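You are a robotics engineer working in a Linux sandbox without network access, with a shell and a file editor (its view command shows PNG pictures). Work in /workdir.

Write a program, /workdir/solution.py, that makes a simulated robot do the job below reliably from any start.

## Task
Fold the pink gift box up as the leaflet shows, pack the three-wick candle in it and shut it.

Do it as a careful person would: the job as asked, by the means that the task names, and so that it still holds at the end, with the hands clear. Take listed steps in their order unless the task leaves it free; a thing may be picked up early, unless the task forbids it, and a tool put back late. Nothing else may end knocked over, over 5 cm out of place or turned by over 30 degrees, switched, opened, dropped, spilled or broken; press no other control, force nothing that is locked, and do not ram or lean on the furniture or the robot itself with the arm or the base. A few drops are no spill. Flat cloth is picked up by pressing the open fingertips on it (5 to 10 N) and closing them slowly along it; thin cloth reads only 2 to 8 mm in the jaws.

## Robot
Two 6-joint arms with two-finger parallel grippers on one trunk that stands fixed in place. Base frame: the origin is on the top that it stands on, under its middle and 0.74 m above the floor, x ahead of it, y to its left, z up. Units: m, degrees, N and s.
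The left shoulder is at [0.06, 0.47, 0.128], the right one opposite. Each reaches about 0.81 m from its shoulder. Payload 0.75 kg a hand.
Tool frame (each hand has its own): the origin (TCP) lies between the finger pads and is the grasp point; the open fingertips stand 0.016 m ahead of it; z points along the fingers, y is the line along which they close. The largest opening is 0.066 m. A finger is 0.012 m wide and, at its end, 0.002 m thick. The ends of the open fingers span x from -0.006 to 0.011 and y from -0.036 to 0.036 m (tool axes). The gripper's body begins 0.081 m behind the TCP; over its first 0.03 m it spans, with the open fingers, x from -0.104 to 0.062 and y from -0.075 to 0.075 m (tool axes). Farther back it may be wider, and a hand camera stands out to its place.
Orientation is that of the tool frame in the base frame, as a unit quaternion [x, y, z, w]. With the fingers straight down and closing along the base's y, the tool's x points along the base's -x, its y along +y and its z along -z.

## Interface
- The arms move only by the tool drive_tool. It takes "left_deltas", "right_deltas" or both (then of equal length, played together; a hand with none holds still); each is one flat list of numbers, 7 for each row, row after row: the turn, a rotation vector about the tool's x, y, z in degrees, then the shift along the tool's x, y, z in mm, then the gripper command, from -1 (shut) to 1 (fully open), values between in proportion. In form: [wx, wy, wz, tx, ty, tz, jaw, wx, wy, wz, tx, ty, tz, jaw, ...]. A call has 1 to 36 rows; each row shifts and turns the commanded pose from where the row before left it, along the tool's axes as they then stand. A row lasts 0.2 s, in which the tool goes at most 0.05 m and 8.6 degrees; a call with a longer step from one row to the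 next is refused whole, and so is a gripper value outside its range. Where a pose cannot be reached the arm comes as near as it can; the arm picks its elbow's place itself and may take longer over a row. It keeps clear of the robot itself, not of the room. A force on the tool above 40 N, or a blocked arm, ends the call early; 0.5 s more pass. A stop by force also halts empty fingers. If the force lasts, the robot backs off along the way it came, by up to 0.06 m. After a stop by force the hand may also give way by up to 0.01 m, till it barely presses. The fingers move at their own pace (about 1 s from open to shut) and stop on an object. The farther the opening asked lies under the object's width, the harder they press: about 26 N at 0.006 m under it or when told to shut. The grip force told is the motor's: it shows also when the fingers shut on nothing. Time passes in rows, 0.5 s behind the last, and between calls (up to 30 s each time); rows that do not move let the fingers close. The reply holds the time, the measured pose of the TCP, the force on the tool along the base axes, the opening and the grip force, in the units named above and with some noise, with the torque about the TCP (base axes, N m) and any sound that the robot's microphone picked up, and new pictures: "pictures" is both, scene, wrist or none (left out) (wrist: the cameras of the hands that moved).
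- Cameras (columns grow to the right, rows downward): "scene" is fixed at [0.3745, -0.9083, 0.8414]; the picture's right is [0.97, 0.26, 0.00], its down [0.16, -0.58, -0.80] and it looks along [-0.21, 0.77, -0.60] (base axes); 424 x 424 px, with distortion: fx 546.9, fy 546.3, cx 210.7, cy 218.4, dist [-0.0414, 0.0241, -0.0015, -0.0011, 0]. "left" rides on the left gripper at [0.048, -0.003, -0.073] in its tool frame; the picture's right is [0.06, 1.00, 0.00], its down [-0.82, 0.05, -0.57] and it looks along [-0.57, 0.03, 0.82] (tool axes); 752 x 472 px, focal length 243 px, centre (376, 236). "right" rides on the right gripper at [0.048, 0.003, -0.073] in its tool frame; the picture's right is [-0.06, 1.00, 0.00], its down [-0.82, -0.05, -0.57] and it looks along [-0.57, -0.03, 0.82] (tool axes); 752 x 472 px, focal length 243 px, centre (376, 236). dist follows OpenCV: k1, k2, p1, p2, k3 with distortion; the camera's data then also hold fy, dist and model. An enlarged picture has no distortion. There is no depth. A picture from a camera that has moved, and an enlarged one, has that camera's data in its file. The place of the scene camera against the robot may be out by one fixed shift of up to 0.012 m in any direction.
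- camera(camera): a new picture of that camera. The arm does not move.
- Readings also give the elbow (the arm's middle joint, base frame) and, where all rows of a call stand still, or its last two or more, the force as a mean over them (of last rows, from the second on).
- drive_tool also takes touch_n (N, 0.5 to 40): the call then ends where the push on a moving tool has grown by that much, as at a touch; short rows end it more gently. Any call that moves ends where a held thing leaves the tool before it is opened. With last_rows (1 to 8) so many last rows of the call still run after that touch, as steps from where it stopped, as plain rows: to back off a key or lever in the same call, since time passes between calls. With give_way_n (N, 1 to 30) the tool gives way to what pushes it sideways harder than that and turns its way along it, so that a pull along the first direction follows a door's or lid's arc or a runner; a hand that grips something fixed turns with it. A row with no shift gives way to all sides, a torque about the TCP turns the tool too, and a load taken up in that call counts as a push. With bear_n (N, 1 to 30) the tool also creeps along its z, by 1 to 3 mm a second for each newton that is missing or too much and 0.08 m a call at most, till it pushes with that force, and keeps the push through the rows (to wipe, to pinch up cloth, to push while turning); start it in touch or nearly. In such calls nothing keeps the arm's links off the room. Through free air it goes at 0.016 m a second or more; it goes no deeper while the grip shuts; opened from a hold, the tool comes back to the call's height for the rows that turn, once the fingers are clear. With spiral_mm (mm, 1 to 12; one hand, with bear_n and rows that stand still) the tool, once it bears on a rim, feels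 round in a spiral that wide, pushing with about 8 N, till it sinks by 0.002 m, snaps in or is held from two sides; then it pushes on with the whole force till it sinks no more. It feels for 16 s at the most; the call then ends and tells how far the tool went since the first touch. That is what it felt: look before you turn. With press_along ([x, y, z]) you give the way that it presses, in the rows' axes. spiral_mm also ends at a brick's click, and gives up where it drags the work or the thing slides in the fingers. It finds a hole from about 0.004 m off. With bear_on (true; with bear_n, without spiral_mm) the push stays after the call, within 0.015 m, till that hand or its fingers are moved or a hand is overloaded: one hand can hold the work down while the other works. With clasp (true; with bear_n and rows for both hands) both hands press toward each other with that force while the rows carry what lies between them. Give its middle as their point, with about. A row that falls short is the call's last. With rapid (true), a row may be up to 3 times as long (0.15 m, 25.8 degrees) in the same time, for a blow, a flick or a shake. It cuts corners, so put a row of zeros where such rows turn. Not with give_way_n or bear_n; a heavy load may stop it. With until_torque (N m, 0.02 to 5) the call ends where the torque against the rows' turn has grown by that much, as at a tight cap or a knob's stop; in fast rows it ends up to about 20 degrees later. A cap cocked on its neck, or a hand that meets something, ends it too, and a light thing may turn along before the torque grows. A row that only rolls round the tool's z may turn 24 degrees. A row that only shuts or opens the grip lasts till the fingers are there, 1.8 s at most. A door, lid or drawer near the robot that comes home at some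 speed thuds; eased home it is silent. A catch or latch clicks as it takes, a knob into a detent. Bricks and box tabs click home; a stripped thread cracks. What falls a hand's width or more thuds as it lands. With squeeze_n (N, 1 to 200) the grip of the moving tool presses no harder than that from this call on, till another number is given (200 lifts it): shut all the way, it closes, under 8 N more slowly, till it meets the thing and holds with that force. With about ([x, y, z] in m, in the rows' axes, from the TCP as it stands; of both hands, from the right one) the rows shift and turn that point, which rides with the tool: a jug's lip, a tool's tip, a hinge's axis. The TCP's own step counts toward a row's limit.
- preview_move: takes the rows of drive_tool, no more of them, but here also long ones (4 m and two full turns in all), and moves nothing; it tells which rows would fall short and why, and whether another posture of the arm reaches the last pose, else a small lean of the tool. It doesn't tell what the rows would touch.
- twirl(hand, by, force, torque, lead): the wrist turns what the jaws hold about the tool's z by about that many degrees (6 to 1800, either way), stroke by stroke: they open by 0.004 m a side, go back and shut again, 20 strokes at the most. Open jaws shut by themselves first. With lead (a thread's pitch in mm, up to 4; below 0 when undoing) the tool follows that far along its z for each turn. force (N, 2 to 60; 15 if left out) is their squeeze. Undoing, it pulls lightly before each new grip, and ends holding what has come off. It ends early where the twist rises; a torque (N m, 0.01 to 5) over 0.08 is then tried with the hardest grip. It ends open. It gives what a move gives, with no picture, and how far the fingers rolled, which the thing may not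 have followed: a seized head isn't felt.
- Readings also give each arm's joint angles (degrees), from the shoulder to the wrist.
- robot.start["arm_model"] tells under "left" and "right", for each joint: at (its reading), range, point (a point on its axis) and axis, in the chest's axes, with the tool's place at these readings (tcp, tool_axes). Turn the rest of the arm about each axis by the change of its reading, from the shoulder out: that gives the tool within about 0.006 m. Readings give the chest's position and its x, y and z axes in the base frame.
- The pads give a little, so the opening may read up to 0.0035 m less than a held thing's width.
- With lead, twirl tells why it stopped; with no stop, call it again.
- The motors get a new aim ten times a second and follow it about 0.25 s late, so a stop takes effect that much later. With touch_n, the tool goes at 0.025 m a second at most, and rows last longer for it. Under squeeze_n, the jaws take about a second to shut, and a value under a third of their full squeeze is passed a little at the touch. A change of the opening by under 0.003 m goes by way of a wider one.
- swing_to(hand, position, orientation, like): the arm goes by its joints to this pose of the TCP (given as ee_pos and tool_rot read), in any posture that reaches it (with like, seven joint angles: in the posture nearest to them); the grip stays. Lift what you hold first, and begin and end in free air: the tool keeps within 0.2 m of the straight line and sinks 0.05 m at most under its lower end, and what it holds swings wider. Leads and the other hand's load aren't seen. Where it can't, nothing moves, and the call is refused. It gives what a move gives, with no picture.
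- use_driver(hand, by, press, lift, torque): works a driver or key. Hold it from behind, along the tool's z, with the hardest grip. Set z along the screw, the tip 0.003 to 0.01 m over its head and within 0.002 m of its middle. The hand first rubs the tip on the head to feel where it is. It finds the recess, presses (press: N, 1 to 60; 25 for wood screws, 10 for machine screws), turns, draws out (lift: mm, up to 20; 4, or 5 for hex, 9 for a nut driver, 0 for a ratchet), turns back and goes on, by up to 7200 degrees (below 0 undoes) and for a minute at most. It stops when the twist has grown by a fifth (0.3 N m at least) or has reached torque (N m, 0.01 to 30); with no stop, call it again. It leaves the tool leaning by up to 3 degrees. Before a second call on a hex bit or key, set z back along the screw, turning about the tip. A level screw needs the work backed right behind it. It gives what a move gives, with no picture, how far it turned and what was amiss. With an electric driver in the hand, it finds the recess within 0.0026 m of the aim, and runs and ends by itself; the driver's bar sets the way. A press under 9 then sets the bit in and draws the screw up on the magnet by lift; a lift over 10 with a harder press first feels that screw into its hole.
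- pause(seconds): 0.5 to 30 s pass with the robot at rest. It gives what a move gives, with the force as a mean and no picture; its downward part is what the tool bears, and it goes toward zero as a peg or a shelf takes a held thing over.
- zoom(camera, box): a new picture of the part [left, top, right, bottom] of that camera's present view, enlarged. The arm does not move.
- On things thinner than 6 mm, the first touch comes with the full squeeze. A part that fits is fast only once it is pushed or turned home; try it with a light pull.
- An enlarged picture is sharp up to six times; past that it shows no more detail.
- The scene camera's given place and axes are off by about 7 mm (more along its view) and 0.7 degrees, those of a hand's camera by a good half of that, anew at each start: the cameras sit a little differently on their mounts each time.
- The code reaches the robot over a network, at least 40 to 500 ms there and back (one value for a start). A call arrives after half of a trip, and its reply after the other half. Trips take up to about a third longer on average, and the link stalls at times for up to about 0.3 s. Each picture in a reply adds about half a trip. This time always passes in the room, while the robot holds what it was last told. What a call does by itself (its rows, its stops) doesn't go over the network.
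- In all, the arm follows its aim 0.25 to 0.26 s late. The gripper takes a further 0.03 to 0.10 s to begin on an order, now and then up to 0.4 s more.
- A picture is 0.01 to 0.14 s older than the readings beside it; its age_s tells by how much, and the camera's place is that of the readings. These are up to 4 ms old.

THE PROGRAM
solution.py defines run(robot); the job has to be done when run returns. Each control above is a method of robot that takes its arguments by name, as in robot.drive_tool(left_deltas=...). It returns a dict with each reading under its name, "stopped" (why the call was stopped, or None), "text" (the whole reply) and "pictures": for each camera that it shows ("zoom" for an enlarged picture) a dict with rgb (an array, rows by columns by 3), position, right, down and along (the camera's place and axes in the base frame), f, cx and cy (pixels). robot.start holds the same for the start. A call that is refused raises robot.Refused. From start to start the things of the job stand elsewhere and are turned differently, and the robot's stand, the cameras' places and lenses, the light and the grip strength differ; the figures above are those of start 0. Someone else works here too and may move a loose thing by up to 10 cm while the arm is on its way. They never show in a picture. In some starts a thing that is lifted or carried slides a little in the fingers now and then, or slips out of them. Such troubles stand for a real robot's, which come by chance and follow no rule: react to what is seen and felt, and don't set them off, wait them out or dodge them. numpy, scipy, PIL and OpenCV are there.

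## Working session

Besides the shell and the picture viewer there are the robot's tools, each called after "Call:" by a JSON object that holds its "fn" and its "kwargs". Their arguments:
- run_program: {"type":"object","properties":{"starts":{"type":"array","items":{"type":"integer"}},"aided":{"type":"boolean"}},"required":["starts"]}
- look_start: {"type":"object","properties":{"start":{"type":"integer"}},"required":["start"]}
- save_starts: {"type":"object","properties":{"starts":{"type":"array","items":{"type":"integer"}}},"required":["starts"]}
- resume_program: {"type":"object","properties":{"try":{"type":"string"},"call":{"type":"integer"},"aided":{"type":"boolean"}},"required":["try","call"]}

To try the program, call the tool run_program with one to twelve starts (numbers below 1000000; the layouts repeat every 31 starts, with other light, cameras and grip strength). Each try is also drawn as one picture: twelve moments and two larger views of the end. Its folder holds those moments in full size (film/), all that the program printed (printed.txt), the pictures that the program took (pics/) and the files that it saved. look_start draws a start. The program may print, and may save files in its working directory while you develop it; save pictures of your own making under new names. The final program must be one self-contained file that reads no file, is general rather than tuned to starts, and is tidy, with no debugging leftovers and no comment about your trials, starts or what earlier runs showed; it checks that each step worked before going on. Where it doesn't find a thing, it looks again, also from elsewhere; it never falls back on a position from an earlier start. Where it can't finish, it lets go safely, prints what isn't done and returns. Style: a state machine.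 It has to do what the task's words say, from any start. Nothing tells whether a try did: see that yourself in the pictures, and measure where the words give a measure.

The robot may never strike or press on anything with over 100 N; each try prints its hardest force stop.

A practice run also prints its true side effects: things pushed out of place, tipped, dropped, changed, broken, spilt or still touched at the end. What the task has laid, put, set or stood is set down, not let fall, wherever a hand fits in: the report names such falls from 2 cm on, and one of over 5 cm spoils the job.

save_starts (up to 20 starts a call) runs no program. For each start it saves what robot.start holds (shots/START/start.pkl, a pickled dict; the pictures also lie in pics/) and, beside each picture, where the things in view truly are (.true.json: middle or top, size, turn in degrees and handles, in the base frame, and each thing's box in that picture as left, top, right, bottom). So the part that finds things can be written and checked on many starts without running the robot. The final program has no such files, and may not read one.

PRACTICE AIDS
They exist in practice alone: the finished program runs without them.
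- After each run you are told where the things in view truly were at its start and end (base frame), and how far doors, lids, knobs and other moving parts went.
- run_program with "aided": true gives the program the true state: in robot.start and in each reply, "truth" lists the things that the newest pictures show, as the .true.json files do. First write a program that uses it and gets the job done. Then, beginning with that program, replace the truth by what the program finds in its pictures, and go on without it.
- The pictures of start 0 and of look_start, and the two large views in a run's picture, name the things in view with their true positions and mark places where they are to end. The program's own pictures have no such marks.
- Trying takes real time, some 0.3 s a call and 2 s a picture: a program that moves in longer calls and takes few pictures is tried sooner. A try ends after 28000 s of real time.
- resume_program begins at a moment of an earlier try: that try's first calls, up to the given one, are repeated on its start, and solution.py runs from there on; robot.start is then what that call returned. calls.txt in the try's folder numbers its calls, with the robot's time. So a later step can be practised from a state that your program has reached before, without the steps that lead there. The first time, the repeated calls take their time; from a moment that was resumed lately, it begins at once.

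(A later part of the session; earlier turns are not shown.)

```bash
cd /workdir; cat src/d_rig.py src/g_main.py
```

```text
# ------------------------------------------------------------------------------------------------------ motion

def tool_axes(along, toward):
    """Tool axes with z along the first vector and x as near as can be to the second."""
    z = unit(np.asarray(along, float))
    x = unit(toward - z * (z @ toward))
    return np.column_stack([x, np.cross(z, x), z])


def lean(frontward, outward, camera=180):
    """Fingers down, the wrist leaning to the front and outward, the hand's camera on the side of this azimuth."""
    return tool_axes((-np.tan(rad(frontward)), -np.tan(rad(outward)), -1), vec(cos(camera), sin(camera), 0))


def slant(azimuth, tilt, roll):
    """Fingers down, the wrist leaning toward an azimuth, then rolled from where the camera is on that side."""
    return rot(Z * rad(azimuth)) @ rot(Y * rad(tilt)) @ np.diag([1., -1, -1]) @ rot(Z * rad(roll))


@dataclass
class Aim:
    """The place between the fingertips, the tool's axes, the opening, and the force and torque (N m) to exert."""
    point: np.ndarray
    axes: np.ndarray
    gap: float
    push: np.ndarray = (0, 0, 0)
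    twist: np.ndarray = (0, 0, 0)

    def __post_init__(self):
        self.point, self.push, self.twist = vec(*self.point), vec(*self.push), vec(*self.twist)

    def tool(self):
        return pose(self.axes, self.point - self.axes @ TIP)

    def but(self, **changes):
        return replace(self, **changes)

    def by(self, *shift):
        return self.but(point=self.point + shift)

    def drawn_back(self, distance):
        return self.by(*-distance * self.axes[:, 2])

    def pressing(self, force):
        return self.but(push=-force * Z, twist=(0, 0, 0))

    def toward(self, other, share):
        point, gap, push, twist = (getattr(self, name) * (1 - share) + getattr(other, name) * share
                                   for name in ('point', 'gap', 'push', 'twist'))
        return Aim(point, self.axes @ rot(rotvec(self.axes.T @ other.axes) * share), gap, push, twist)

    def of(self, hand):
        """The same aim for that hand: mirrored if it is the right one."""
        mirror = np.diag([1., SIDE[hand], 1])
        return Aim(mirror @ self.point, mirror @ self.axes @ mirror, self.gap, mirror @ self.push,
                   SIDE[hand] * mirror @ self.twist)

    def within(self, frame):
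        axes = frame[:3, :3]
        return Aim(carry(frame, self.point), axes @ self.axes, self.gap, axes @ self.push, axes @ self.twist)

    def rows_to(self, other, step, turn):
        """How many rows the way to the other aim takes."""
        return int(np.ceil(max(1, norm(other.point - self.point) / step, norm(other.push - self.push) / 2,
                               abs(other.gap - self.gap) / max(step / 2, 5),
                               deg(norm(rotvec(self.axes.T @ other.axes))) / turn)))


class Arm:
    """One arm: its readings, how they are off, and what it was last told."""

    def __init__(self, hand, start):
        self.hand = hand
        self.bias, self.shift, self.friction = np.zeros(6), np.zeros(3), FRICTION.copy()
        self.take(start)
        self.mount = inverse(self.reading) @ given_camera(start['pictures'][hand])
        self.settle(min(66, self.opening))

    def take(self, reply):
        hand, sign = self.hand, -SIDE[self.hand]
        self.reading = pose(Rotation.from_quat(reply[f'{hand}_tool_rot']).as_matrix(),
                            np.array(reply[f'{hand}_ee_pos']) * 1000)
        angles = rad(np.delete(reply[f'{hand}_joint angles'], 2)) * (sign, 1, 1, sign, 1, sign)
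        self.q = nearest_posture(hand, self.reading, angles)
        self.opening = reply[f'{hand}_opening'] * 1000

    def tool(self, q):
        """The true pose of the tool at these joint readings."""
        return pose(origin=self.shift) @ forward(self.hand, q + self.bias)

    def settle(self, gap):
        """Takes the place where the arm stands for its aim, as the robot does after a stop."""
        self.command, self.goal, self.lead = self.reading, self.q, np.full(6, .5)
        self.aim = self.aim_at(self.q, gap)

    def aim_at(self, q, gap):
        tool = self.tool(q)
        return Aim(carry(tool, TIP), tool[:3, :3], gap)

    def joints_for(self, aim, near):
        return nearest_posture(self.hand, pose(origin=-self.shift) @ aim.tool(), near + self.bias) - self.bias

    def step_to(self, aim):
        """The change of the commanded pose that brings the soft joints to the aim against friction and load."""
        q = self.joints_for(aim, self.goal)
        motion = jacobian(self.hand, q)
        self.lead = np.clip(self.lead + (q - self.goal) / rad(.12), 0, 1)
        if aim.push[2] < -4.5:
            self.lead[1:3] = motion[2, 1:3] < 0
        low, high = self.friction
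        before = self.command
        self.goal, self.aim = q, aim
        self.command = forward(self.hand, q + low + (high - low) * self.lead
                               + motion.T @ np.r_[aim.push, aim.twist] / STIFFNESS)
        return inverse(before) @ self.command

    def learn_friction(self, goals):
        """After a free move through these goals, moves the friction's limits by what each joint fell short."""
        run = np.zeros(6)
        for change in np.diff(goals, axis=0):
            run = np.where(change * run < 0, 0, run) + change
        short = np.clip(self.goal - self.q, -rad(.6), rad(.6))
        for joint in np.flatnonzero(abs(run) > rad(1)):
            self.friction[int(run[joint] > 0), joint] += .4 * short[joint]


class Mover:
    """Moves the arms through aims that are given in a working frame, as for the left hand."""

    def __init__(self, robot):
        self.robot = robot
        self.arms = {hand: Arm(hand, robot.start) for hand in HANDS}
        self.frame = np.eye(4)
        self.heard = ''
        self.stops = 0

    def call(self, control, **arguments):
        try:
            reply = getattr(self.robot, control)(**arguments)
        except self.robot.Refused as refusal:
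            raise Trouble(f'{control} was refused: {refusal}')
        for hand, arm in self.arms.items():
            if f'{hand}_ee_pos' in reply:
                arm.take(reply)
        self.heard += ''.join(line for line in reply['text'].split('\n') if 'heard' in line)
        return reply

    def now(self, hand):
        return self.arms[hand].aim.within(inverse(self.frame)).of(hand)

    def reached(self, hand):
        """Where the hand truly is, as an aim."""
        arm = self.arms[hand]
        return arm.aim_at(arm.q, arm.opening).within(inverse(self.frame)).of(hand)

    def placed(self, hand, aim):
        return aim.of(hand).within(self.frame)

    def swing(self, hand, aim, wrist_up=False):
        """Goes to a pose in free air by the joints."""
        arm, aim, sign = self.arms[hand], self.placed(hand, aim), -SIDE[hand]
        options = postures(hand, aim.tool())
        q = arm.joints_for(aim, options[1] if wrist_up else min(options, key=lambda option: abs(option[3])))
        command = forward(hand, q)
        reply = self.call('swing_to', hand=hand, position=(command[:3, 3] / 1000).tolist(),
                          orientation=Rotation.from_matrix(command[:3, :3]).as_quat().tolist(),
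                          like=np.insert(deg(q) * (sign, 1, 1, sign, 1, sign), 2, 0).tolist())
        if reply['stopped']:
            arm.settle(arm.aim.gap)
            raise Trouble(reply['stopped'])
        arm.command, arm.goal, arm.lead, arm.aim = command, q, np.full(6, .5), aim.but(gap=arm.aim.gap)

    def path(self, hand, aims, step=25, turn=6):
        """One aim in the base frame for each row of the way through the aims."""
        way, start = [], self.arms[hand].aim
        for aim in aims:
            end = self.placed(hand, aim)
            count = start.rows_to(end, step, turn)
            way += [start.toward(end, (k + 1) / count) for k in range(count)]
            start = end
        return way

    def play(self, ways, free=False, **options):
        """Drives each hand along its way; after a stop, goes on from where the hands stand."""
        length = max(map(len, ways.values()))
        ways = {hand: way + way[-1:] * (length - len(way)) for hand, way in ways.items()}
        rows, origin = {hand: [] for hand in ways}, []
        goals = {hand: [self.arms[hand].goal] for hand in ways}
        for index in range(length):
            steps = {hand: self.arms[hand].step_to(way[index]) for hand, way in ways.items()}
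            parts = 1 + int(max(max(norm(s[:3, 3]) / 48, deg(norm(rotvec(s[:3, :3]))) / 8.4) for s in steps.values()))
            origin += [index] * parts
            for hand, step in steps.items():
                turn, jaw = rotvec(step[:3, :3]) / parts, np.clip(ways[hand][index].gap / 33 - 1, -1, 1)
                rows[hand] += [[*deg(turn), *rot(-turn * k) @ step[:3, 3] / parts, jaw] for k in range(parts)]
                goals[hand].append(self.arms[hand].goal)
        for first in range(0, len(origin), 36):
            reply = self.call('drive_tool', **options,
                              **{f'{hand}_deltas': np.ravel(rows[hand][first:first + 36]).tolist() for hand in ways})
            if reply['stopped']:
                row = re.search(r'row (\d+)', reply['stopped'])
                index = origin[min(first + int(row[1]) - 1, len(origin) - 1)] if row else length - 1
                for hand, way in ways.items():
                    self.arms[hand].settle(way[index].gap)
                self.stops += 1 if 'left the tool' in reply['stopped'] else 9 if free else 3
                if self.stops > 8:
                    raise Trouble(reply['stopped'])
                if index + 1 < length:
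                    return self.play({hand: way[index + 1:] for hand, way in ways.items()}, **options)
                return reply
        for hand in ways if free else ():
            self.arms[hand].learn_friction(goals[hand])
        return reply

    def go(self, hand, *aims, step=25, turn=6, **options):
        return self.play({hand: self.path(hand, aims, step, turn)}, **options)

    def go_both(self, aims, step=25, free=False):
        self.play({hand: self.path(hand, [aim], step) for hand, aim in aims.items()}, free)

    def glide(self, hand, *aims):
        """Goes through free air, easing in at the end."""
        *way, end = self.path(hand, aims, 30, 7)
        last = way[-1] if way else self.arms[hand].aim
        self.play({hand: way + [last.toward(end, share) for share in (.6, .9, 1)]}, free=True)

    def work(self, hand, *aims, step=8, turn=4):
        """Moves one hand while the other, which holds the card, takes up its push."""
        way, holder = self.path(hand, aims, step, turn), self.arms[OTHER[hand]].aim
        counter = [-.8 * aim.push * (1, 1, 0) for aim in way]
        self.play({hand: way, OTHER[hand]: [
            holder.but(push=force + holder.push * Z, twist=np.cross(aim.point - holder.point, force) * Z / 1000)
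            for aim, force in zip(way, counter)]})

    def ride(self, aims, goal):
        """Slides the box, which the hands hold at these aims, from the working frame to the goal."""
        start, step = self.frame, offset(goal, self.frame)
        count = 1 + int(max(norm(step[:3]) / 14, abs(step[5]) / 4,
                            *(self.now(hand).rows_to(aim, 14, 4) for hand, aim in aims.items())))
        ways = {hand: [self.now(hand).toward(aim, share).of(hand).within(nudged(start, step * share))
                       for share in np.linspace(0, 1, count + 1)[1:]] for hand, aim in aims.items()}
        self.frame = goal
        self.play(ways)

    def touch(self, hand, aim):
        """Goes down from the aim until a fingertip stands."""
        depth = 0
        while depth > -7:
            self.go(hand, aim.by(0, 0, depth).pressing(5), step=4)
            before, depth = depth, self.reached(hand).point[2] - aim.point[2]
            if depth > before - 1.2:
                return
        raise Trouble('the fingertip found nothing to stand on')

    def lift_off(self, hand, rise, *then):
        """Takes the push off a fingertip where it has got to, lifts it, and goes on by these shifts."""
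        aim = self.now(hand).pressing(0)
        aim = aim.but(point=(*self.reached(hand).point[:2], aim.point[2]))
        self.go(hand, aim, aim.by(0, 0, 12), step=12)
        self.go(hand, aim.by(0, 0, rise), *(aim.by(0, 0, rise).by(*shift) for shift in then))


# ----------------------------------------------------------------------------------------------- state machine

def candle_packed(rig):
    return rig.candle is not None and (abs(carry(inverse(rig.box.frame), rig.candle[:3, 3])[:2]) < (30, 25)).all()


def next_step(rig, seated):
    """The first step, with its arguments, that the box and the candle as last seen still need; None when all is done."""
    if not rig.blanks:
        return find_blank,
    angles = rig.box.angles
    if rig.candle is None:
        return find_candle,
    if not candle_packed(rig) and len(seated) < 2 and candle_in_the_way(rig):
        return park_candle,
    if angles['front'] < 50:
        if not at_station(rig, 'front'):
            return drag_blank,
        if len(rig.blanks) < 2:
            return survey_again,
    elif angles['back'] < 50 and not at_station(rig, 'back'):
        return slide_to_back_station,
    for wall in WALLS:
        if angles[wall] < 50:
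            return (raise_wall if angles[f'right {wall} ear'] > 12 else flip_ear), wall
    rolled = [hand for hand in HANDS if angles[f'{hand} outer'] > 80 and angles[f'{hand} top'] > 55]
    for hand in HANDS:
        for wall in WALLS:
            if hand not in rolled and angles[f'{hand} {wall} ear'] < 65:
                return fold_ear, hand, wall
    for hand in (RIGHT, LEFT):
        if hand not in rolled:
            if angles['back'] < 79 and not rolled:
                return right_back_wall, hand
            return (roll_side if angles[f'{hand} outer'] > 25 else raise_side), hand
    for hand in HANDS:
        if hand not in seated:
            return seat_side, hand
    if angles['lid'] > 85:
        return None
    if not candle_packed(rig):
        return pack_candle,
    if angles['right wing'] < 82:
        return fold_wing, RIGHT
    return shut_lid, RIGHT


def back_away(rig):
    """Lets go, and takes both hands up and out to their places of rest."""
    rig.stops, rig.holder, rig.frame = 0, None, np.eye(4)
    for hand in HANDS:
        aim = rig.reached(hand)
        aim = aim.but(gap=min(66, aim.gap + 20))
        if aim.point[2] < 140 or aim.point[1] < 150:
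            out = aim.drawn_back(40)
            out = out.but(point=(*out.point[:2], max(out.point[2], 110)))
            rig.go(hand, aim, step=20, squeeze_n=200)
            rig.go(hand, aim.drawn_back(40), out, out.by(20, max(0, 190 - out.point[1]), 30), step=14)
        rig.rest(hand)
    if rig.box:
        rig.frame = rig.box.frame


def run(robot):
    rig, seated, tries = Rig(robot), set(), {}
    while step := next_step(rig, seated):
        action, *arguments = step
        tries[step] = tries.get(step, 0) + 1
        if tries[step] > (6 if action is flip_ear else 3):
            print('Not done:', action.__name__, *arguments)
            return back_away(rig)
        try:
            rig.stops = 0
            if action(rig, *arguments) and action is seat_side:
                seated.add(arguments[0])
        except Trouble as trouble:
            print(action.__name__, *arguments, '-', trouble)
            back_away(rig)
            if rig.blanks:
                rig.look()
    print('The candle is packed and the box is shut.')
```

```bash
cd /workdir; sed -n 1,290p src/f_steps.py
```

```text
# ----------------------------------------------------------------------------------------- steps: the flat blank

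WALLS = {'front': 1, 'back': -1}
STATION = {'front': place(172, -10, 8), 'back': place(217, -45, 48)}
BENCH = place(215, 0, 0)
TOURS = ([Aim((30, 150, 120), lean(0, 25, 90), 66), Aim((-10, 140, 105), lean(-15, 33, 55), 66),
          Aim((50, 135, 110), lean(20, 15, 120), 66), Aim((0, 135, 115), lean(3, 6, 175), 66),
          Aim((0, 140, 100), lean(-14, 25, 215), 66)],
         [Aim((40, 140, 100), lean(22, 30, 110), 66), Aim((30, 125, 90), lean(0, 5, 150), 66),
          Aim((-10, 130, 85), lean(10, 40, 190), 66), Aim((10, 120, 90), lean(-12, 15, 225), 66),
          Aim((20, 125, 100), lean(4, 30, 262), 66)])


def find_blank(rig):
    rig.rest(*sorted(HANDS, key=lambda hand: rig.now(hand).point[1]))
    middle = Box(BENCH, FLAT)
    views = rig.hand_views(HANDS) + [rig.scene_view(middle.face_points(), 200)]
    rig.believe(search_box(middle, views, 208, 180))
    rig.survey(TOURS[min(len(rig.blanks), 1)])


def survey_again(rig):
    rig.survey(TOURS[1])


def drag_blank(rig):
    """Slides the blank to where its front wall is raised, with a fingertip on each side wall."""
    start = heading(rig.frame)
    goal = place(*STATION['front'][:2, 3], start + np.clip(heading(STATION['front']) - start, -60, 60))
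    spread = np.clip(125 * np.tan(rad(start + heading(goal)) / 2), -40, 40)
    aims = {hand: Aim((spread * SIDE[hand], 125, 3), slant(90, 8, -90), 0) for hand in HANDS}
    for hand in HANDS:
        rig.swing(hand, aims[hand].by(0, 0, 120))
    rig.confirm(RIGHT)
    rig.go_both({hand: aim.by(0, 0, 12) for hand, aim in aims.items()})
    pressed = {hand: aim.pressing(5) for hand, aim in aims.items()}
    rig.go_both(pressed, step=6)
    rig.ride(pressed, goal)
    ends = {hand: aim.but(point=(*rig.reached(hand).point[:2], 3)) for hand, aim in aims.items()}
    rig.go_both({hand: aim.by(0, 0, 14) for hand, aim in ends.items()}, step=12)
    rig.go_both({hand: aim.by(0, 0, 120) for hand, aim in ends.items()})
    rig.look()


def straddle(pin, tilt, gap=66):
    """The inner fingertip at pin, the outer one gap farther out and raised by tilt."""
    return Aim(pin + vec(0, cos(tilt), sin(tilt)) * gap / 2, tool_axes((0, sin(tilt), -cos(tilt)), -X), gap)


def tip_heights(rig, hand):
    """Heights of the inner and the outer fingertip."""
    aim = rig.reached(hand)
    half = aim.axes[:, 1] * np.sign(aim.axes[1, 1]) * aim.gap / 2
    return aim.point[2] - half[2], aim.point[2] + half[2]


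def flip_ear(rig, wall, hand=RIGHT):
    """Pins a flat wall with one finger and turns its ear up by the edge with the other, so that it stays raised."""
    pin = vec(74 * WALLS[wall], 75, 0)
    aim = straddle(pin + 6.6 * Z, -5.7)
    rig.swing(hand, aim.by(0, 0, 70))
    rig.confirm(hand)
    rig.glide(hand, aim.by(0, 0, 7))
    rig.touch(hand, aim)
    table = tip_heights(rig, hand)[1]
    aim = straddle(pin + (table + 3) * Z, 1)
    rig.go(hand, aim.by(0, 0, 6), step=6, turn=3)
    rig.touch(hand, aim)
    pin[2] = tip_heights(rig, hand)[0]
    level, rig.table_level = deg((table + .2 - pin[2]) / 66), pin[2] - 3
    for attempt in range(2):
        if attempt:
            rig.go(hand, straddle(pin, level).by(0, 0, 40))
            rig.glide(hand, straddle(pin, level).by(0, 0, 7))
            rig.go(hand, straddle(pin, level), step=4)
        rig.go(hand, straddle(pin, level).pressing(8), step=4, turn=1)
        rig.play({hand: [rig.placed(hand, straddle(pin, level, 60).pressing(8).but(gap=40))] * 5}, squeeze_n=4.5)
        gap = rig.arms[hand].opening
        if gap > 50:
            rig.go(hand, *(straddle(pin, tilt, gap - less).pressing(8).but(gap=40) for tilt, less in ((19, 1), (38, 3))),
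                   step=3, turn=2.5)
        held, aim = rig.arms[hand].opening >= 46, rig.now(hand).pressing(0).but(gap=66)
        rig.play({hand: [rig.placed(hand, aim.by(0, 0, rise)) for rise in (0, 0, 4, 8)]}, squeeze_n=200)
        rig.go(hand, aim.drawn_back(15).by(0, 0, 18), straddle(pin + 60 * Z, 10), step=15)
        if held:
            break
    rig.look({f'{hand} {wall} ear': 20 if held else 8})


def fingertip(corner, axes, gap, side, push=(0, 0, 0)):
    """The aim at which the fingertip on the side v = side has its lowest corner there."""
    point = corner - axes[:, 1] * np.sign(axes[1, 1] * side) * gap / 2 + axes[:, 0] * 5.5 * np.clip(axes[2, 0] * 8, -1, 1)
    return Aim(point, axes, gap, push)


def poke(corner, axes, way, force=0):
    """The aim at which the shut fingertips' corner that leads along the way is there, pushing with that force."""
    return Aim(corner - axes[:, :2] @ (np.clip(way @ axes[:, :2] * 5, -1, 1) * (5.5, 1.5)), axes, 0, force * way)


def wall_ways(wall, angle):
    """The way up a wall at this angle, and the way that it moves as it is raised farther."""
    sign = WALLS[wall]
    return vec(sign * cos(angle), 0, sin(angle)), vec(-sign * sin(angle), 0, cos(angle))


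def on_ear(rig, wall, angle, gap=0, force=0):
    """The fingers astride the ear of a wall at this angle; the ear turns as the wall rises, to spare the wrist."""
    up, onward = wall_ways(wall, angle)
    ear, skew = np.interp(angle, (0, 30, 90, 135, 153), (48, 43, 0, -25, -35)), 26.5 - WALLS[wall] / 2
    along = Y * cos(ear) + onward * sin(ear)
    return Aim(vec(54 * WALLS[wall], 85, 1.5 + rig.table_level) + 24 * up + 14 * along,
               tool_axes(-along * cos(skew) - up * sin(skew), -up), gap).pressing(force)


def raise_wall(rig, wall, hand=RIGHT):
    """Takes a wall by its raised ear and folds it well past upright, so that it springs back to about upright."""
    other, pinch = OTHER[hand], on_ear(rig, wall, 0)

    def under(v, height):
        return fingertip(vec(78 * WALLS[wall], v, rig.table_level + height), pinch.axes, 32, 1)

    rig.swing(hand, under(160, 60), wrist_up=True)
    pin = Aim((5, 0, 4), slant(70, 25, -150), 0)
    rig.swing(other, pin.by(10, 30, 120))
    rig.glide(other, pin.by(0, 0, 60), pin.by(0, 0, 10))
    rig.go(other, pin, pin.pressing(7), step=6)
    rig.confirm(hand)
    rig.glide(hand, under(150, 6))
    rig.go(hand, under(142, 2), under(120, 2.5), pinch.but(gap=20), step=5)
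    rig.go(hand, pinch, step=10)
    rig.lift_off(other, 90, (40, 160, 40))
    if rig.arms[hand].opening < .8:
        raise Trouble(f'the ear of the {wall} wall is not between the fingers')
    rig.go(hand, *(on_ear(rig, wall, angle, force=2) for angle in (15, 30, 45, 60, 75, 90, 105, 120, 130)),
           on_ear(rig, wall, 138, force=4), step=6, turn=4)
    if wall == 'back' and rig.arms[hand].opening > .8:
        return press_back_wall(rig, hand)
    rig.go(hand, *(on_ear(rig, wall, angle, force=force) for angle, force in ((142, 5), (135, 3), (110, 2), (88, 2))),
           step=8, turn=5)
    aim = on_ear(rig, wall, 88, gap=30)
    rig.go(hand, aim, aim.drawn_back(40), aim.drawn_back(45).by(0, 0, 60), step=12)
    rig.look({wall: 75, f'{hand} {wall} ear': 0, f'{other} {wall} ear': 0})


def press_back_wall(rig, hand):
    """Presses the back wall, which this hand holds folded over, on down with both hands, and lets it come back."""
    other = OTHER[hand]
    axes = {hand: lean(-10, 24, 250), other: lean(-6, 16, 205)}

    def on_wall(angle, axes, force=0, off=0):
        up, onward = wall_ways('back', angle)
        return poke(vec(-54, 48, 1.5) + 45 * up - onward * (1.5 + off), axes, onward).pressing(force)

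    def following(angle):
        return lean(np.interp(angle, (95, 150), (-33, -10)), np.interp(angle, (95, 150), (0, 24)), 250)

    rig.swing(other, on_wall(136, axes[other]).by(20, 60, 100))
    rig.glide(other, on_wall(136, axes[other], off=12))
    rig.go(other, on_wall(138, axes[other], 3), step=5)
    aim = rig.now(hand).pressing(0).but(gap=24)
    rig.go(hand, aim, aim.drawn_back(35), aim.drawn_back(45).by(0, 0, 60), step=12)
    rig.swing(hand, on_wall(138, axes[hand]).by(-20, 50, 100))
    rig.glide(hand, on_wall(138, axes[hand], off=10))
    for angle, force in ((150, 6), (164, 11), (150, 3)):
        rig.go_both({each: on_wall(angle, axes[each], force) for each in HANDS}, step=4)
    rig.lift_off(other, 80, (110, 120, 40))
    rig.go(hand, *(on_wall(angle, following(angle), 1) for angle in (135, 120, 105)), on_wall(92, following(92)),
           on_wall(85, following(85), off=12), step=8)
    aim = on_wall(85, following(85), off=20)
    rig.go(hand, aim.by(0, 10, 30), aim.by(-10, 130, 50).but(axes=lean(-15, 0, 250)),
           aim.by(80, 170, 70).but(axes=lean(0, 10, 250)))
    rig.look({'back': 87, f'{hand} back ear': -14, f'{other} back ear': -14})


# ---------------------------------------------------------------------------------------- steps: ears and sides

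ON_FRONT = Aim((54, 38, 29.5), lean(0, 25, 270), 0)


def let_go(rig):
    hand, rig.holder = rig.holder, None
    if hand:
        aim = rig.now(hand).pressing(0)
        rig.go(hand, aim, aim.but(gap=36).by(5, 0, 0), aim.but(gap=36).by(8, 25, 60), aim.but(gap=36).by(20, 90, 100),
               step=20)
        rig.rest(hand)


def hold(rig, hand, goal=BENCH):
    """Takes the front wall in this hand, slides the box to the goal by it, and holds it down there."""
    if rig.holder != hand:
        let_go(rig)
        out = 28 * cos(rig.box.angles['front'])
        astride = ON_FRONT.by(out, 0, 0).but(gap=44)
        rig.swing(hand, astride.by(2, 30, 102))
        rig.confirm(hand)
        rig.glide(hand, astride.by(2, 16, 37), astride)
        rig.go(hand, ON_FRONT.by(out / 2, 0, 0), step=14)
        if rig.arms[hand].opening < .8:
            raise Trouble('the front wall is not between the fingers')
        rig.holder = hand
    elif apart(rig.frame, goal) < 15:
        return
    rig.ride({hand: ON_FRONT}, goal)
    rig.go(hand, ON_FRONT.by(0, 0, -1).pressing(6), step=4)
    rig.look({'front': 90})


def apart(frame, other):
    """By about how much the box's walls stand elsewhere in one frame than in the other."""
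    return norm(offset(frame, other) * (1, 1, 0, 0, 0, 2))


def slide_to_back_station(rig):
    """Slides the box to where its lid clears the robot's trunk as the back wall rises."""
    hold(rig, RIGHT, STATION['back'])
    let_go(rig)
    rig.look({'front': 75})


def fold_ear(rig, hand, wall):
    """Pushes an ear in, well past its place, and lets it come back."""
    hold(rig, OTHER[hand])
    up, inward = wall_ways(wall, rig.box.angles[wall])

    def behind(angle, force=0, reach=34, off=5):
        def at(*values):
            return np.interp(angle, (-35, 0, 75, 150), values)

        axes = (lean(at(24, 20, 5, -10), at(15, 15, 22, 14)) if wall == 'front' else
                lean(at(2, 8, 24, 33), at(40, 38, 31, 20), at(235, 220, 203, 180)))
        back = Y * sin(angle) - inward * cos(angle)
        return Aim(vec(54 * WALLS[wall], 85, 1.5) + 22 * up + reach * (Y * cos(angle) + inward * sin(angle)) + off * back,
                   axes, 0, -force * back * (1, 1, 0))

    rig.swing(hand, Aim((60, 160, 110), lean(20, 15), 0))
    if wall == 'front':
        rig.glide(hand, behind(-35, 0, 38, 20).by(0, 0, 60), behind(-35, 0, 38, 15))
    else:
        rig.glide(hand, behind(0, 0, 78, 22).by(60, 0, 30), behind(0, 0, 76, 22).by(0, 0, 10), behind(-35, 0, 70, 12),
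                  behind(-35, 0, 40, 12))
    rig.work(hand, *(behind(angle, .7) for angle in (-30, 0, 30, 60, 90, 115, 135, 150 if wall == 'front' else 160)), step=9)
    rig.work(hand, behind(120), behind(90), behind(80, off=22), step=14)
    rig.go(hand, behind(80, off=40).by(0, 0, 50), behind(80, off=70).by(20, 0, 90))
    rig.look({f'{hand} {wall} ear': 85, wall: rig.box.angles[wall]})


def right_back_wall(rig, hand):
    """Pushes the back wall upright by the lid's wing."""
    hold(rig, OTHER[hand])
    angle, axes = rig.box.angles['back'], lean(0, 45, 200)
    start = Aim((-79 - 105 * cos(angle), 106, 105 * sin(angle)), axes, 0)
    rig.swing(hand, Aim((0, 200, 120), axes, 0))
    rig.glide(hand, start.by(0, 60, 0), start)
    rig.work(hand, Aim((-55, 106, 105), axes, 0, .3 * X), Aim((-25, 106, 103), axes, 0, .7 * X))
    rig.work(hand, Aim((-70, 106, 105), axes, 0))
    rig.go(hand, Aim((-70, 165, 115), axes, 0), Aim((0, 200, 120), axes, 0))
    rig.look({'back': 87, f'{hand} wing': 15, 'lid': 2})


def on_side(outer, top, inner, reach, force=0, gap=50, side=-1, along=0):
    """A fingertip on the back of a side's inner wall, so far from its crease, with the three creases at these angles."""
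    angle = outer + top + inner
    corner = vec(np.interp(angle, (0, 120), (22, 8)),
                 88.3 + 53 * cos(outer) + 6.8 * cos(outer + top) + reach * cos(angle) + 2 * sin(angle),
                 1.5 + 53 * sin(outer) + 6.8 * sin(outer + top) + reach * sin(angle) - 2 * cos(angle))
    axes = lean(np.interp(angle, (30, 100, 160), (10, 20, 14)),
                np.interp(angle, (40, 80, 120, 180, 235), (45, 40, 22, 12, 0)))
    return fingertip(corner, axes, gap, side,
                     force * vec(0, -sin(angle), cos(angle)) + along * vec(0, cos(angle), sin(angle)))


def side_creases(hand, *angles):
    return dict(zip((f'{hand} outer', f'{hand} top', f'{hand} inner'), angles))


def raise_side(rig, hand):
    """Tips the box by its front wall to get a finger under a side, and folds that side up and over."""
    other = OTHER[hand]
    hold(rig, other)
    lift, shift = (20, 0) if rig.box.angles[f'{other} outer'] > 80 else (30, -4)
    grip = rig.now(other)

    def scoop(angle, depth, rise):
        axes = on_side(angle, 0, 0, 0).axes
        return fingertip(vec(22, 88.3 + 110 * cos(angle), 110 * sin(angle) + rise) + axes[:, 2] * depth, axes, 50, 1)

    def tipped(share):
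        return grip.by(shift * share, 0, (lift + 1) * share).pressing(6 * (share < .15))
```

```bash
cd /workdir; sed -n 290,540p src/f_steps.py; cat dev/dry.py dev/mk2.sh dev/lg.sh
```

```text
        return grip.by(shift * share, 0, (lift + 1) * share).pressing(6 * (share < .15))

    start = scoop(0, 19, 16)
    rig.swing(hand, start.by(0, 28, 90))
    rig.glide(hand, start.by(0, 28, 4))
    rig.go(other, tipped(1), step=8)
    rig.go(hand, start, step=6)
    way = rig.path(hand, [scoop(8, 18, 12), scoop(16, 17, 7), scoop(24, 16, 2), scoop(32, 15, 0)], 6, 4)
    rig.play({hand: way, other: [rig.placed(other, tipped(share)) for share in np.linspace(1, 0, len(way) + 1)[1:]]})
    rig.work(hand, *(on_side(*stage, gap=40, side=1) for stage in (
        (45, 4, 4, 32, 1), (65, 5, 5, 33, 1), (86, 8, 7, 34, 1), (90, 25, 9, 35, 2), (90, 55, 9, 36, 2))), step=6)
    rig.work(hand, *(on_side(*stage, gap=40, side=1) for stage in ((85, 35, 3, 38), (60, 25, 0, 42), (40, 18, 0, 66))),
             step=14)
    rig.go(hand, rig.now(hand).by(0, 30, 40))
    rig.look(side_creases(hand, 47, 22, 2))


def roll_side(rig, hand):
    """Rolls a raised side's inner wall over the ears and squeezes it down against the outer wall."""
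    hold(rig, OTHER[hand])
    outer, top = (rig.box.angles[f'{hand} {part}'] for part in ('outer', 'top'))
    start = on_side(min(outer, 60) - 15, min(top, 30) - 4, 0, 66)
    rig.swing(hand, start.by(0, 20, 50))
    rig.glide(hand, start)
    rig.work(hand, on_side(min(outer, 60) - 5, min(top, 30) - 2, 0, 34), *(on_side(*stage) for stage in (
        (60, 35, 3, 32, 1), (86, 50, 6, 33, 1), (90, 70, 10, 35, 2), (90, 90, 12, 37, 2, 48), (90, 90, 30, 39, 2, 44))), step=6)
    for inner, gap in ((48, 37), (64, 28), (76, 20), (90, 10), (90, 0)):
        rig.go(hand, on_side(90, 90, inner, 40, 2 * cos(inner), max(gap, 12), along=2 * sin(inner)).but(gap=gap), step=5)
    aim = rig.now(hand).pressing(0).but(gap=40)
    rig.go(hand, aim, aim.by(0, 0, 90), aim.by(20, 70, 110), step=14)
    rig.look({**side_creases(hand, 90, 78, 102), 'back': 86})


def seat_side(rig, hand):
    """Presses on a side's ridge until its tabs click into the floor."""
    aim = Aim((8, 82.5, 57), lean(16, 0, 270), 0)
    if rig.holder == hand:
        let_go(rig)
    rig.swing(hand, aim.by(25, 30, 70))
    rig.confirm(hand)
    rig.glide(hand, aim.by(0, 0, 10))
    rig.heard = ''
    for force in (5, 10):
        rig.go(hand, aim.pressing(force), step=4)
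    rig.lift_off(hand, 50, (30, 60, 30))
    rig.look(side_creases(hand, 90, 90, 90))
    return 'click' in rig.heard


# ------------------------------------------------------------------------------------------- steps: the candle

CANDLE_RIM = oblong(CANDLE[0], CANDLE[1], 12)[0]
ON_TABLE = (20, 20, 1.5, .7, .7, 10)


def find_candle(rig, near=None):
    """Finds the candle on the table, with a hand's camera from one place after another."""
    spots = [(130, 280 * SIDE[hand]) for hand in HANDS] + [(200, 150), (200, -150), (60, 200), (60, -200)]
    for x, y in ([near[:2, 3]] if near is not None else []) + spots:
        hand, rig.frame = LEFT if y > 0 else RIGHT, np.eye(4)
        rig.rest(OTHER[hand])
        rig.swing(hand, Aim((max(x, 100) + 60, np.clip(abs(y), 200, 260), 150), lean(10, 0, 0), 66))
        around = pose(origin=(x, y, CANDLE[2]))
        views = rig.hand_views([hand]) + [rig.scene_view(carry(around, CANDLE_RIM), 150)]
        rig.frame = rig.box.frame
        rig.candle = align_candle(search_candle(around, views, 168), views, ON_TABLE)
        if rig.candle is not None:
            return
    raise Trouble('the candle is not to be seen')


def take_candle(rig):
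    """Grips the candle across its middle and lifts it a little; gives the hand."""
    hand = LEFT if rig.candle[1, 3] > 0 else RIGHT
    for _ in range(4):
        seen, x, y = rig.candle, *rig.candle[:2, 3]
        wanted = deg(np.arctan2(SHOULDER[hand][1] - y, SHOULDER[hand][0] - x)) - 90 * SIDE[hand]
        rig.frame = place(x, y, wanted + (heading(seen) - wanted + 90) % 180 - 90)
        grip = Aim((0, 0, seen[2, 3] - 18), lean(0, 0, 90), 66)
        rig.swing(hand, grip.by(0, 0, 120))
        rig.glide(hand, grip.by(0, 0, 55))
        views = rig.hand_views([hand])
        rig.candle = align_candle(search_candle(seen, views, 16), views, ON_TABLE)
        if rig.candle is None or norm(rig.candle[:2, 3] - (x, y)) > 12:
            rig.go(hand, grip.by(0, 0, 130))
            find_candle(rig, seen)
            continue
        rig.frame = place(*rig.candle[:2, 3], wanted + (heading(rig.candle) - wanted + 90) % 180 - 90)
        rig.glide(hand, grip.by(0, 0, 30), grip)
        rig.go(hand, grip.but(gap=0), step=40)
        if abs(rig.arms[hand].opening - CANDLE[1] + 2) < 5:
            rig.go(hand, grip.but(gap=0).by(0, 0, 12), step=6)
            return hand
        rig.go(hand, grip, grip.by(0, 0, 130))
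        find_candle(rig, seen)
    raise Trouble('the candle could not be gripped')


def distance_to(outline, points):
    """The least distance of the points from the convex hull of the outline; below zero inside it."""
    hull = cv2.convexHull(outline[:, :2].astype('f4'))
    return -max(cv2.pointPolygonTest(hull, (float(x), float(y)), True) for x, y in points[:, :2])


def room_for(rig, frame):
    """How far a candle there would be from where the blank is yet to slide, and from where the hands work later."""
    rim, start = carry(frame, CANDLE_RIM), rig.box.frame
    way = [nudged(start, offset(STATION['front'], start) * share) for share in np.linspace(0, 1, 5)]
    swept = np.vstack([carry(each, RIM[::6]) for each in way])
    work = vec((130, 230), (170, 400), (330, 400), (330, -400), (170, -400), (130, -230), (-60, -175), (-60, 175))
    return norm(swept[:, None, :2] - np.vstack([rim, frame[None, :3, 3]])[:, :2], axis=2).min(), distance_to(work, rim)


def candle_in_the_way(rig):
    from_blank, from_work = room_for(rig, rig.candle)
    return from_blank < 14 if len(rig.blanks) < 2 and not at_station(rig, 'front') else from_work < 0


def at_station(rig, wall):
    return apart(rig.box.frame, STATION[wall]) < 18


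def park_candle(rig):
    """Sets the candle down clear of the blank and, if it can be, of the work."""
    shoulder = SHOULDER[LEFT if rig.candle[1, 3] > 0 else RIGHT]

    def merit(frame):
        rim = carry(frame, CANDLE_RIM)
        reach = norm(frame[:2, 3] - shoulder[:2])
        if reach < 165 or norm(rim[:, :2] - shoulder[:2], axis=1).min() < 118 or not -50 < rim[:, 0].min() < rim[:, 0].max() < 265:
            return -np.inf
        from_blank, from_work = room_for(rig, frame)
        return 20 * min(from_blank, 24) + 2 * np.clip(from_work, -60, 20) + .3 * min(reach, 240)

    spot = max(places_around(place(110, shoulder[1] * .7, 0), 140, 20, 75, 30), key=merit)
    hand = take_candle(rig)
    carried = rig.now(hand)
    wanted = deg(np.arctan2(shoulder[1] - spot[1, 3], shoulder[0] - spot[0, 3])) - 90 * SIDE[hand]
    rig.ride({hand: carried}, place(*spot[:2, 3], wanted + (heading(spot) - wanted + 90) % 180 - 90))
    down = carried.but(point=(0, 0, 15))
    rig.go(hand, down, step=4)
    rig.go(hand, down.but(gap=66), down.but(gap=66).by(0, 0, 120), step=20)
    find_candle(rig, spot)
    rig.look()


def pack_candle(rig):
    """Sets the candle down in the middle of the box, leaning the hand clear of the lid."""
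    let_go(rig)
    find_candle(rig, rig.candle)
    hand = take_candle(rig)
    rig.go(hand, rig.now(hand).by(0, 0, 66), step=14)
    rig.frame = rig.box.frame
    inside = Aim((0, 0, 23), lean(8, 0, 90), 0)
    rig.go(hand, inside.by(30, 190, 72), inside.by(25, 0, 68), step=14, turn=5)
    if rig.arms[hand].opening < CANDLE[1] - 8:
        raise Trouble('the candle has slipped out of the fingers')
    rig.go(hand, inside.by(0, 0, 62), inside.by(0, 0, 10), step=14, turn=5)
    rig.go(hand, inside.by(0, 0, -1), step=4)
    inside = inside.but(gap=59)
    rig.go(hand, inside, step=20)
    rig.go(hand, inside.by(4, 0, 30), inside.by(20, 0, 70), step=14)
    views = rig.hand_views([hand])
    rig.go(hand, inside.by(40, 150, 110))
    rig.candle = align_candle(search_candle(nudged(rig.frame, np.r_[0, 0, CANDLE[2] + 3, 0, 0, 0]), views, 32), views, ON_TABLE)
    rig.look({'lid': 0})


# ---------------------------------------------------------------------------------------------- steps: the lid

def lid_frame(rig, tip=0):
    """Takes aims written for an upright lid to the lid as it is, tipped forward by so much."""
    lid = NAMES.index('lid')
    return (folded({**FLAT, 'back': min(rig.box.angles['back'], 90), 'lid': tip})[lid]
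            @ inverse(folded({**FLAT, 'back': 90})[lid]))


def on_wing(angle, reach=33, off=0):
    """One fingertip behind a wing at this angle, the other behind the lid."""
    tip = vec(-54 + reach * sin(angle) - (2 + off) * cos(angle), 77 + reach * cos(angle) + (2 + off) * sin(angle), 100)
    gap = np.interp(angle, (0, 90, 180), (16, 6, 3)) + max(0, tip[0] + 54)
    return Aim(tip - X * gap / 2, lean(0, np.interp(angle, (0, 150), (34, 54)), 270), gap)


def overfold_wing(rig, hand, last):
    """Rolls a wing over toward the lid as far as the last angle, while the other hand holds the box."""
    hold(rig, OTHER[hand])
    lid = lid_frame(rig, rig.box.angles['lid'])
    start = on_wing(min(rig.box.angles[f'{hand} wing'], 0), 36, 22).within(lid)
    rig.swing(hand, start.by(70, 70, 40))
    rig.glide(hand, start.by(0, 60, 15), start)
    rig.work(hand, *(on_wing(angle).within(lid).but(push=2 * vec(cos(angle), -sin(angle), 0) * (angle < 120))
                     for angle in (0, 25, 50, 75, 95, 115, 135, last)))
    return lid


def leave_wing(rig, hand, lid):
    rig.go(hand, *(aim.within(lid) for aim in (on_wing(150, 31), on_wing(130, 36), on_wing(100, 38), on_wing(90, 38, 14))),
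           step=10)
    rig.go(hand, on_wing(90, 38, 40).within(lid).by(0, 10, 25), on_wing(90, 38, 60).within(lid).by(60, 20, 40))


def fold_wing(rig, hand):
    leave_wing(rig, hand, overfold_wing(rig, hand, 160))
    rig.look({f'{hand} wing': 92, 'lid': 2})


def on_tuck(angle, turn, reach=30, off=0):
    """One fingertip on the tuck flap of an upright lid, the other behind the lid, the hand turned by so much."""
    tip = vec(-54 + reach * sin(angle) - (1.5 + off) * cos(angle), 8, 159.2 + reach * cos(angle) + (1.5 + off) * sin(angle))
    across = vec(cos(turn), 0, -sin(turn))
    gap = max(16, (tip[0] + 55.5) / across[0] + np.interp(angle, (80, 110), (5, 0)))
    return Aim(tip - across * gap / 2, rot(Y * rad(turn)) @ lean(0, 18, 90), gap)


def shut_lid(rig, hand):
    """Folds the tuck flap while the other hand holds the lid by its folded wing, and lowers the lid into the box."""
    other = OTHER[hand]
    flat = on_wing(178).but(gap=0)
    rig.go(other, flat.within(overfold_wing(rig, other, 155)), step=6)
    let_go(rig)
    if rig.arms[other].opening < 3.5:
        raise Trouble('the lid and its wing are not between the fingers')
    lid = lid_frame(rig, 15)
    rig.go(other, flat.within(lid), step=6, turn=3)
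    start = on_tuck(0, -15, 36, 14).within(lid)
    rig.swing(hand, start.by(40, 110, 50))
    rig.glide(hand, start.by(0, 40, 40), start)
    rig.go(hand, *(on_tuck(*stage).within(lid) for stage in (
        (0, -15, 35), (25, -15, 34), (50, -18, 33), (75, -24, 32), (95, -30, 31), (110, -34, 30))), step=7)
    leave_wing(rig, other, lid)
    rig.go(hand, *(on_tuck(110, -36).within(lid_frame(rig, tip)) for tip in (30, 45, 55, 64, 70, 74)), step=7, turn=3)
    aim = rig.now(hand)
    aim = aim.by(*8 * aim.axes[:, 1] * np.sign(aim.axes[0, 1])).but(gap=aim.gap + 16)
    rig.go(hand, aim, aim.by(0, 0, 45), step=12)
    press_lid(rig, hand)


def press_lid(rig, hand):
    def on_lid(angle, force=0, off=0):
        down = vec(cos(angle), 0, -sin(angle))
        return poke(vec(-54 + 90 * sin(angle), 0, 54.5 + 90 * cos(angle)) - (1.5 + off) * down, lean(0, 15, 200), down, force)

    rig.glide(hand, on_lid(65, off=25))
    rig.go(hand, on_lid(72, 1), on_lid(82, 3), on_lid(92, 6), step=5)
    rig.lift_off(hand, 60, (0, 120, 40))
    rig.look({'lid': 90, 'tuck': 100, f'{OTHER[hand]} wing': 100})


"""dry run of solution.py: python3 dry.py [call numbers to draw]"""
import sys,os,itertools
os.chdir('/tmp'); exec(open('/workdir/solution.py').read())
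from scipy.spatial import ConvexHull
def bx(x,y,z): return np.array(list(itertools.product(x,y,z)),float)
def pieces(g):
    P={'rail':bx((-17,20),(-75,75),(-73,-100)),'cam':bx((20,62),(-12,12),(-71,-92)),'motor':bx((-38,28),(-30,30),(-100,-132)),
       'd405':np.array([(x,y,z) for y in(-25,25) for x,z in((-102,-95),(-113,-118),(-72,-138),(-38,-132),(-38,-114),(-58,-114))],float),'wrist':bx((-40,20),(-32,32),(-132,-220))}
    for s in(1,-1): P['f+' if s>0 else 'f-']=np.vstack([bx(x,(s*(g/2+a),s*(g/2+b)),(z,)) for x,a,b,z in(((-1,10),0,1.5,16),((-19,20),5,24,-36),((-25,28),7,26,-52),((-18,20),7,26,-73))])
    return P
_c={}
def model(g):
    g=round(g)
    if g not in _c:
        o={}
        for k,V in pieces(g).items():
            H=ConvexHull(V); E={tuple(sorted((t[i],t[i-1]))) for t in H.simplices for i in range(3)}
            S=np.vstack([np.linspace(V[a],V[b],int(np.linalg.norm(V[a]-V[b])/8)+2) for a,b in E]); o[k]=(V,H.equations,S,H.simplices)
        _c[g]=o
    return _c[g]
def fill(line):
    c=np.array(line,'f4'); lo=c.min(0); hi=c.max(0); G=[p for p in itertools.product(np.arange(lo[0],hi[0],5),np.arange(lo[1],hi[1],5)) if cv2.pointPolygonTest(c,(float(p[0]),float(p[1])),False)>0]
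    E=np.vstack([np.linspace(a,b,int(np.linalg.norm(a-b)/3)+2) for a,b in zip(c,np.roll(c,1,0))]); Q=np.vstack([E]+([G] if G else [])); return np.c_[Q,np.full(len(Q),1.5)]
PTS={k:fill(v[3]) for k,v in PANELS.items()}
def dist(eq,P): return (P@eq[:,:3].T+eq[:,3]).max(1).min()
def draw(st,F,ang,views=((0,20),(90,10),(0,90)),c=(0,0,70),sc=.95,n=480):
    tris=[]
    for k,T in folded(ang).items(): tris.append((app(T,np.c_[PANELS[k][3],np.full(len(PANELS[k][3]),1.5)]),(230,150,170)))
    for h,(T,g) in st.items():
        for k,(V,eq,S,sx) in model(g).items():
            W=app(inv(F)@T,V); tris+=[(W[t],(90,140,220) if h==L else (110,200,110)) for t in sx]
    out=[]
    for az,el in views:
        d=np.array([cos(az)*cos(el),sin(az)*cos(el),sin(el)]); r=np.array([-sin(az),cos(az),0]); up=np.cross(d,r); im=np.full((n,n,3),255,'u1'); zb=np.full((n,n),-1e9); Y,X=np.mgrid[:n,:n]
        for W,col in tris:
            Q=np.c_[(W-c)@r*sc+n/2,n/2-(W-c)@up*sc,W@d]; m=np.zeros((n,n),'u1'); cv2.fillPoly(m,[Q[:,:2].round().astype('i4')],1); m=m>0
            if not m.any(): continue
            a=np.linalg.lstsq(np.c_[Q[:,:2],np.ones(len(Q))],Q[:,2],rcond=None)[0]; z=np.clip(a[0]*X[m]+a[1]*Y[m]+a[2],Q[:,2].min(),Q[:,2].max()); N=np.linalg.svd(W-W.mean(0))[2][2]
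            ok=z>zb[m]; ys,xs=Y[m][ok],X[m][ok]; zb[ys,xs]=z[ok]; im[ys,xs]=np.array(col)*(.5+.5*abs(N@unit(d+up*.7+r*.4)))
        out.append(im)
    return np.hstack(out)
class Fake:
    class Refused(Exception): pass
    def __init__(s):
        s.start=pickle.load(open('/workdir/shots/29/start.pkl','rb')); s.ang={}; s.n=0; s.ims=[]; s.g=None; s.t=0
        s.q={h:canon(h,s.start[h+'_joint angles']) for h in HANDS}; s.gap={h:66 for h in HANDS}
    def expect(s,g,ang): s.ang.update(ang)
    def reply(s):
        s.n+=1; r={'text':'','stopped':None,'t':s.t,'pictures':{'scene':s.start['pictures']['scene'],'zoom':None},'truth':[{'name':'pink gift box','centre':BOX,'yaw':YAW[0],'tilt':0},{'name':'three-wick candle','centre':[.108,.269,.017],'yaw':28}]}
        for h in HANDS:
            q=s.q[h]; T=fk(h,q); a=deg(q); k=-SIDE[h]
            r.update({h+'_ee_pos':T[:3,3]/1000,h+'_tool_rot':Rot.from_matrix(T[:3,:3]).as_quat(),h+'_joint angles':[k*a[0],a[1],0,a[2],k*a[3],a[4],k*a[5]],h+'_opening':(s.gap[h] if s.gap[h]!=40 else 59)/1000})
        return r
    def swing_to(s,hand,like,**k): sweep(hand,s.q[hand],canon(hand,like)); s.q[hand]=canon(hand,like); s.t+=2.5; print('  swing',hand,deg(s.q[hand]).round()) if (s.q[hand]<LO).any() or (s.q[hand]>HI).any() or 'q' in sys.argv else 0; return s.reply()
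    def camera(s,**k): return s.reply()
    zoom=pause=camera
    def drive_tool(s,**k):
        for h in HANDS:
            D=np.reshape(k.get(h+'_deltas',[]),(-1,7))
            if len(D) and(np.linalg.norm(D[:,:3],axis=1).max()>8.6 or np.linalg.norm(D[:,3:6],axis=1).max()>50): print('ROW TOO LONG',s.n+1,np.linalg.norm(D[:,:3],axis=1).max(),np.linalg.norm(D[:,3:6],axis=1).max())
        s.t+=.2*max(len(k.get(h+'_deltas',[]))/7 for h in HANDS)+.9
        return s.reply()
G=[None]; _init=Rig.__init__
def init(g,robot): _init(g,robot); G[0]=g
Rig.__init__=init
def against(h,T,gap,note,lim):
    g=G[0]; B=folded(fake.ang)
    for p,Q in PTS.items():
        Q=app(inv(T)@g.F@B[p],Q)
        for k,(V,eq,S,_) in model(gap).items(): note(f'{h[0]}:{k}/{p}',dist(eq,Q)-1.5,lim)
def sweep(h,a,b):
    bad={}; o=OTHER[h]; To=fk(o,fake.q[o])
    def note(k,v,lim):
        if v<lim: bad[k]=min(v,bad.get(k,1e9))
    if not hasattr(G[0],'box'): return
    for t in np.linspace(0,1,14):
        T=fk(h,a+(b-a)*t); against(h,T,fake.gap[h],note,14)
        for k,(V,eq,S,_) in model(fake.gap[h]).items():
            W=app(T,S); note(f'{h[0]}:{k}/mast',(np.hypot(W[:,0],W[:,1])-np.where(W[:,2]<90,55,30)).min(),20); note(f'{k}/table',W[:,2].min(),20)
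            for j,(_,e2,_,_) in model(fake.gap[o]).items(): note(f'{k}/other {j}',dist(e2,app(inv(To),W)),20)
    if bad: print(f'#{fake.n+1} SWING line {sys._getframe(4).f_lineno} {sys._getframe(4).f_code.co_name}',' '.join(f'{k}={v:.0f}' for k,v in sorted(bad.items(),key=lambda x:x[1])[:4]))
BOX=[.222,-.014,.002];YAW=[90]
fake=Fake(); _play=Rig.play
def play(g,ways,**kw):
    n=max(len(w) for w in ways.values()); bad={}; qa=dict(g.qaim); n0=fake.n
    def note(k,v,lim):
        if v<lim: bad[k]=min(v,bad.get(k,1e9))
    for i in range(n):
        A={h:ways[h][min(i,len(ways[h])-1)] if h in ways else g.aim[h] for h in HANDS}; T={h:A[h].T() for h in HANDS}; Mo={h:model(A[h].gap) for h in HANDS}
        for h in ways:
            q=ik(h,T[h],qa[h]); note(h[0]+':jump',-deg(abs(q-qa[h]).max()),-14); qa[h]=q
            for j in range(6): note(f'{h[0]}:lim{j}',deg(min(q[j]-LO[j],HI[j]-q[j])),8)
            note(h[0]+':elbow',-deg(q[2]),-152); note(h[0]+':straight',deg(q[2]),40); note(h[0]+':sing',abs(deg(q[4])),12)
            for k,(V,eq,S,_) in Mo[h].items():
                if k[0]!='f': note(f'{h[0]}:{k}/table',app(T[h],V)[:,2].min(),12)
            for k,(V,eq,S,_) in Mo[h].items():
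                W=app(T[h],S); note(f'{h[0]}:{k}/mast',(np.hypot(W[:,0],W[:,1])-np.where(W[:,2]<90,55,30)).min(),20)
        D=inv(T[L])@T[R]
        if np.linalg.norm(D[:3,3])<330:
            for a,(_,eq,_,_) in Mo[L].items():
                for b,(_,_,S,_) in Mo[R].items(): note(f'L{a}/R{b}',dist(eq,app(D,S)),15)
        if kw.get('free') and i<n-1:
            for h in ways: against(h,T[h],A[h].gap,note,2)
        if i==n-1:
            B=folded(fake.ang)
            for h in HANDS:
                for p,Q in PTS.items():
                    Q=app(inv(T[h])@g.F@B[p],Q)
                    for k,(V,eq,S,_) in Mo[h].items():
                        if k[0]=='f': note(f'{h[0]}:shank/{p}',dist(eq,np.vstack([Q[Q[:,2]<4],[999,0,0]]))-1.5,1)
                        else: note(f'{h[0]}:{k}/{p}',dist(eq,Q)-1.5,8)
    r=_play(g,ways,**kw); BOX[:2]=g.F[:2,3]/1000; YAW[0]=90+deg(np.arctan2(g.F[1,0],g.F[0,0]))
    for h in ways: fake.q[h]=g.qaim[h]; fake.gap[h]=g.aim[h].gap
    g.r.update(fake.reply()); fake.n-=1
    if bad: print(f'#{fake.n} line {sys._getframe(2).f_lineno} {sys._getframe(2).f_code.co_name}',' '.join(f'{k}={v:.0f}' for k,v in sorted(bad.items(),key=lambda x:x[1])[:5]))
    if any(n0<int(a)<=fake.n for a in sys.argv[1:] if a.isdigit()): fake.ims.append(draw({h:(T[h],A[h].gap) for h in HANDS},g.F,fake.ang))
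    return r
Rig.play=play
if __name__=='__main__':
    run(fake); print('calls',fake.n,'time',round(fake.t))
    if fake.ims: cv2.imwrite('/workdir/pics/m1.png',np.vstack(fake.ims)[...,::-1])
#!/bin/bash
# mk2.sh [extra files] : solution.py from src
cd /workdir/src; cat a_base.py b_box.py c_vision.py c_track.py d_rig.py e_look.py f_steps.py g_main.py "$@" > ../solution.py; python3 -m py_compile ../solution.py
#!/bin/bash
cd /workdir; d=$(ls -d runs/* | tail -1); cat $d/log.txt | sed 's/  */ /g; s/\[ /[/g'; tail -5 $d/printed.txt
```

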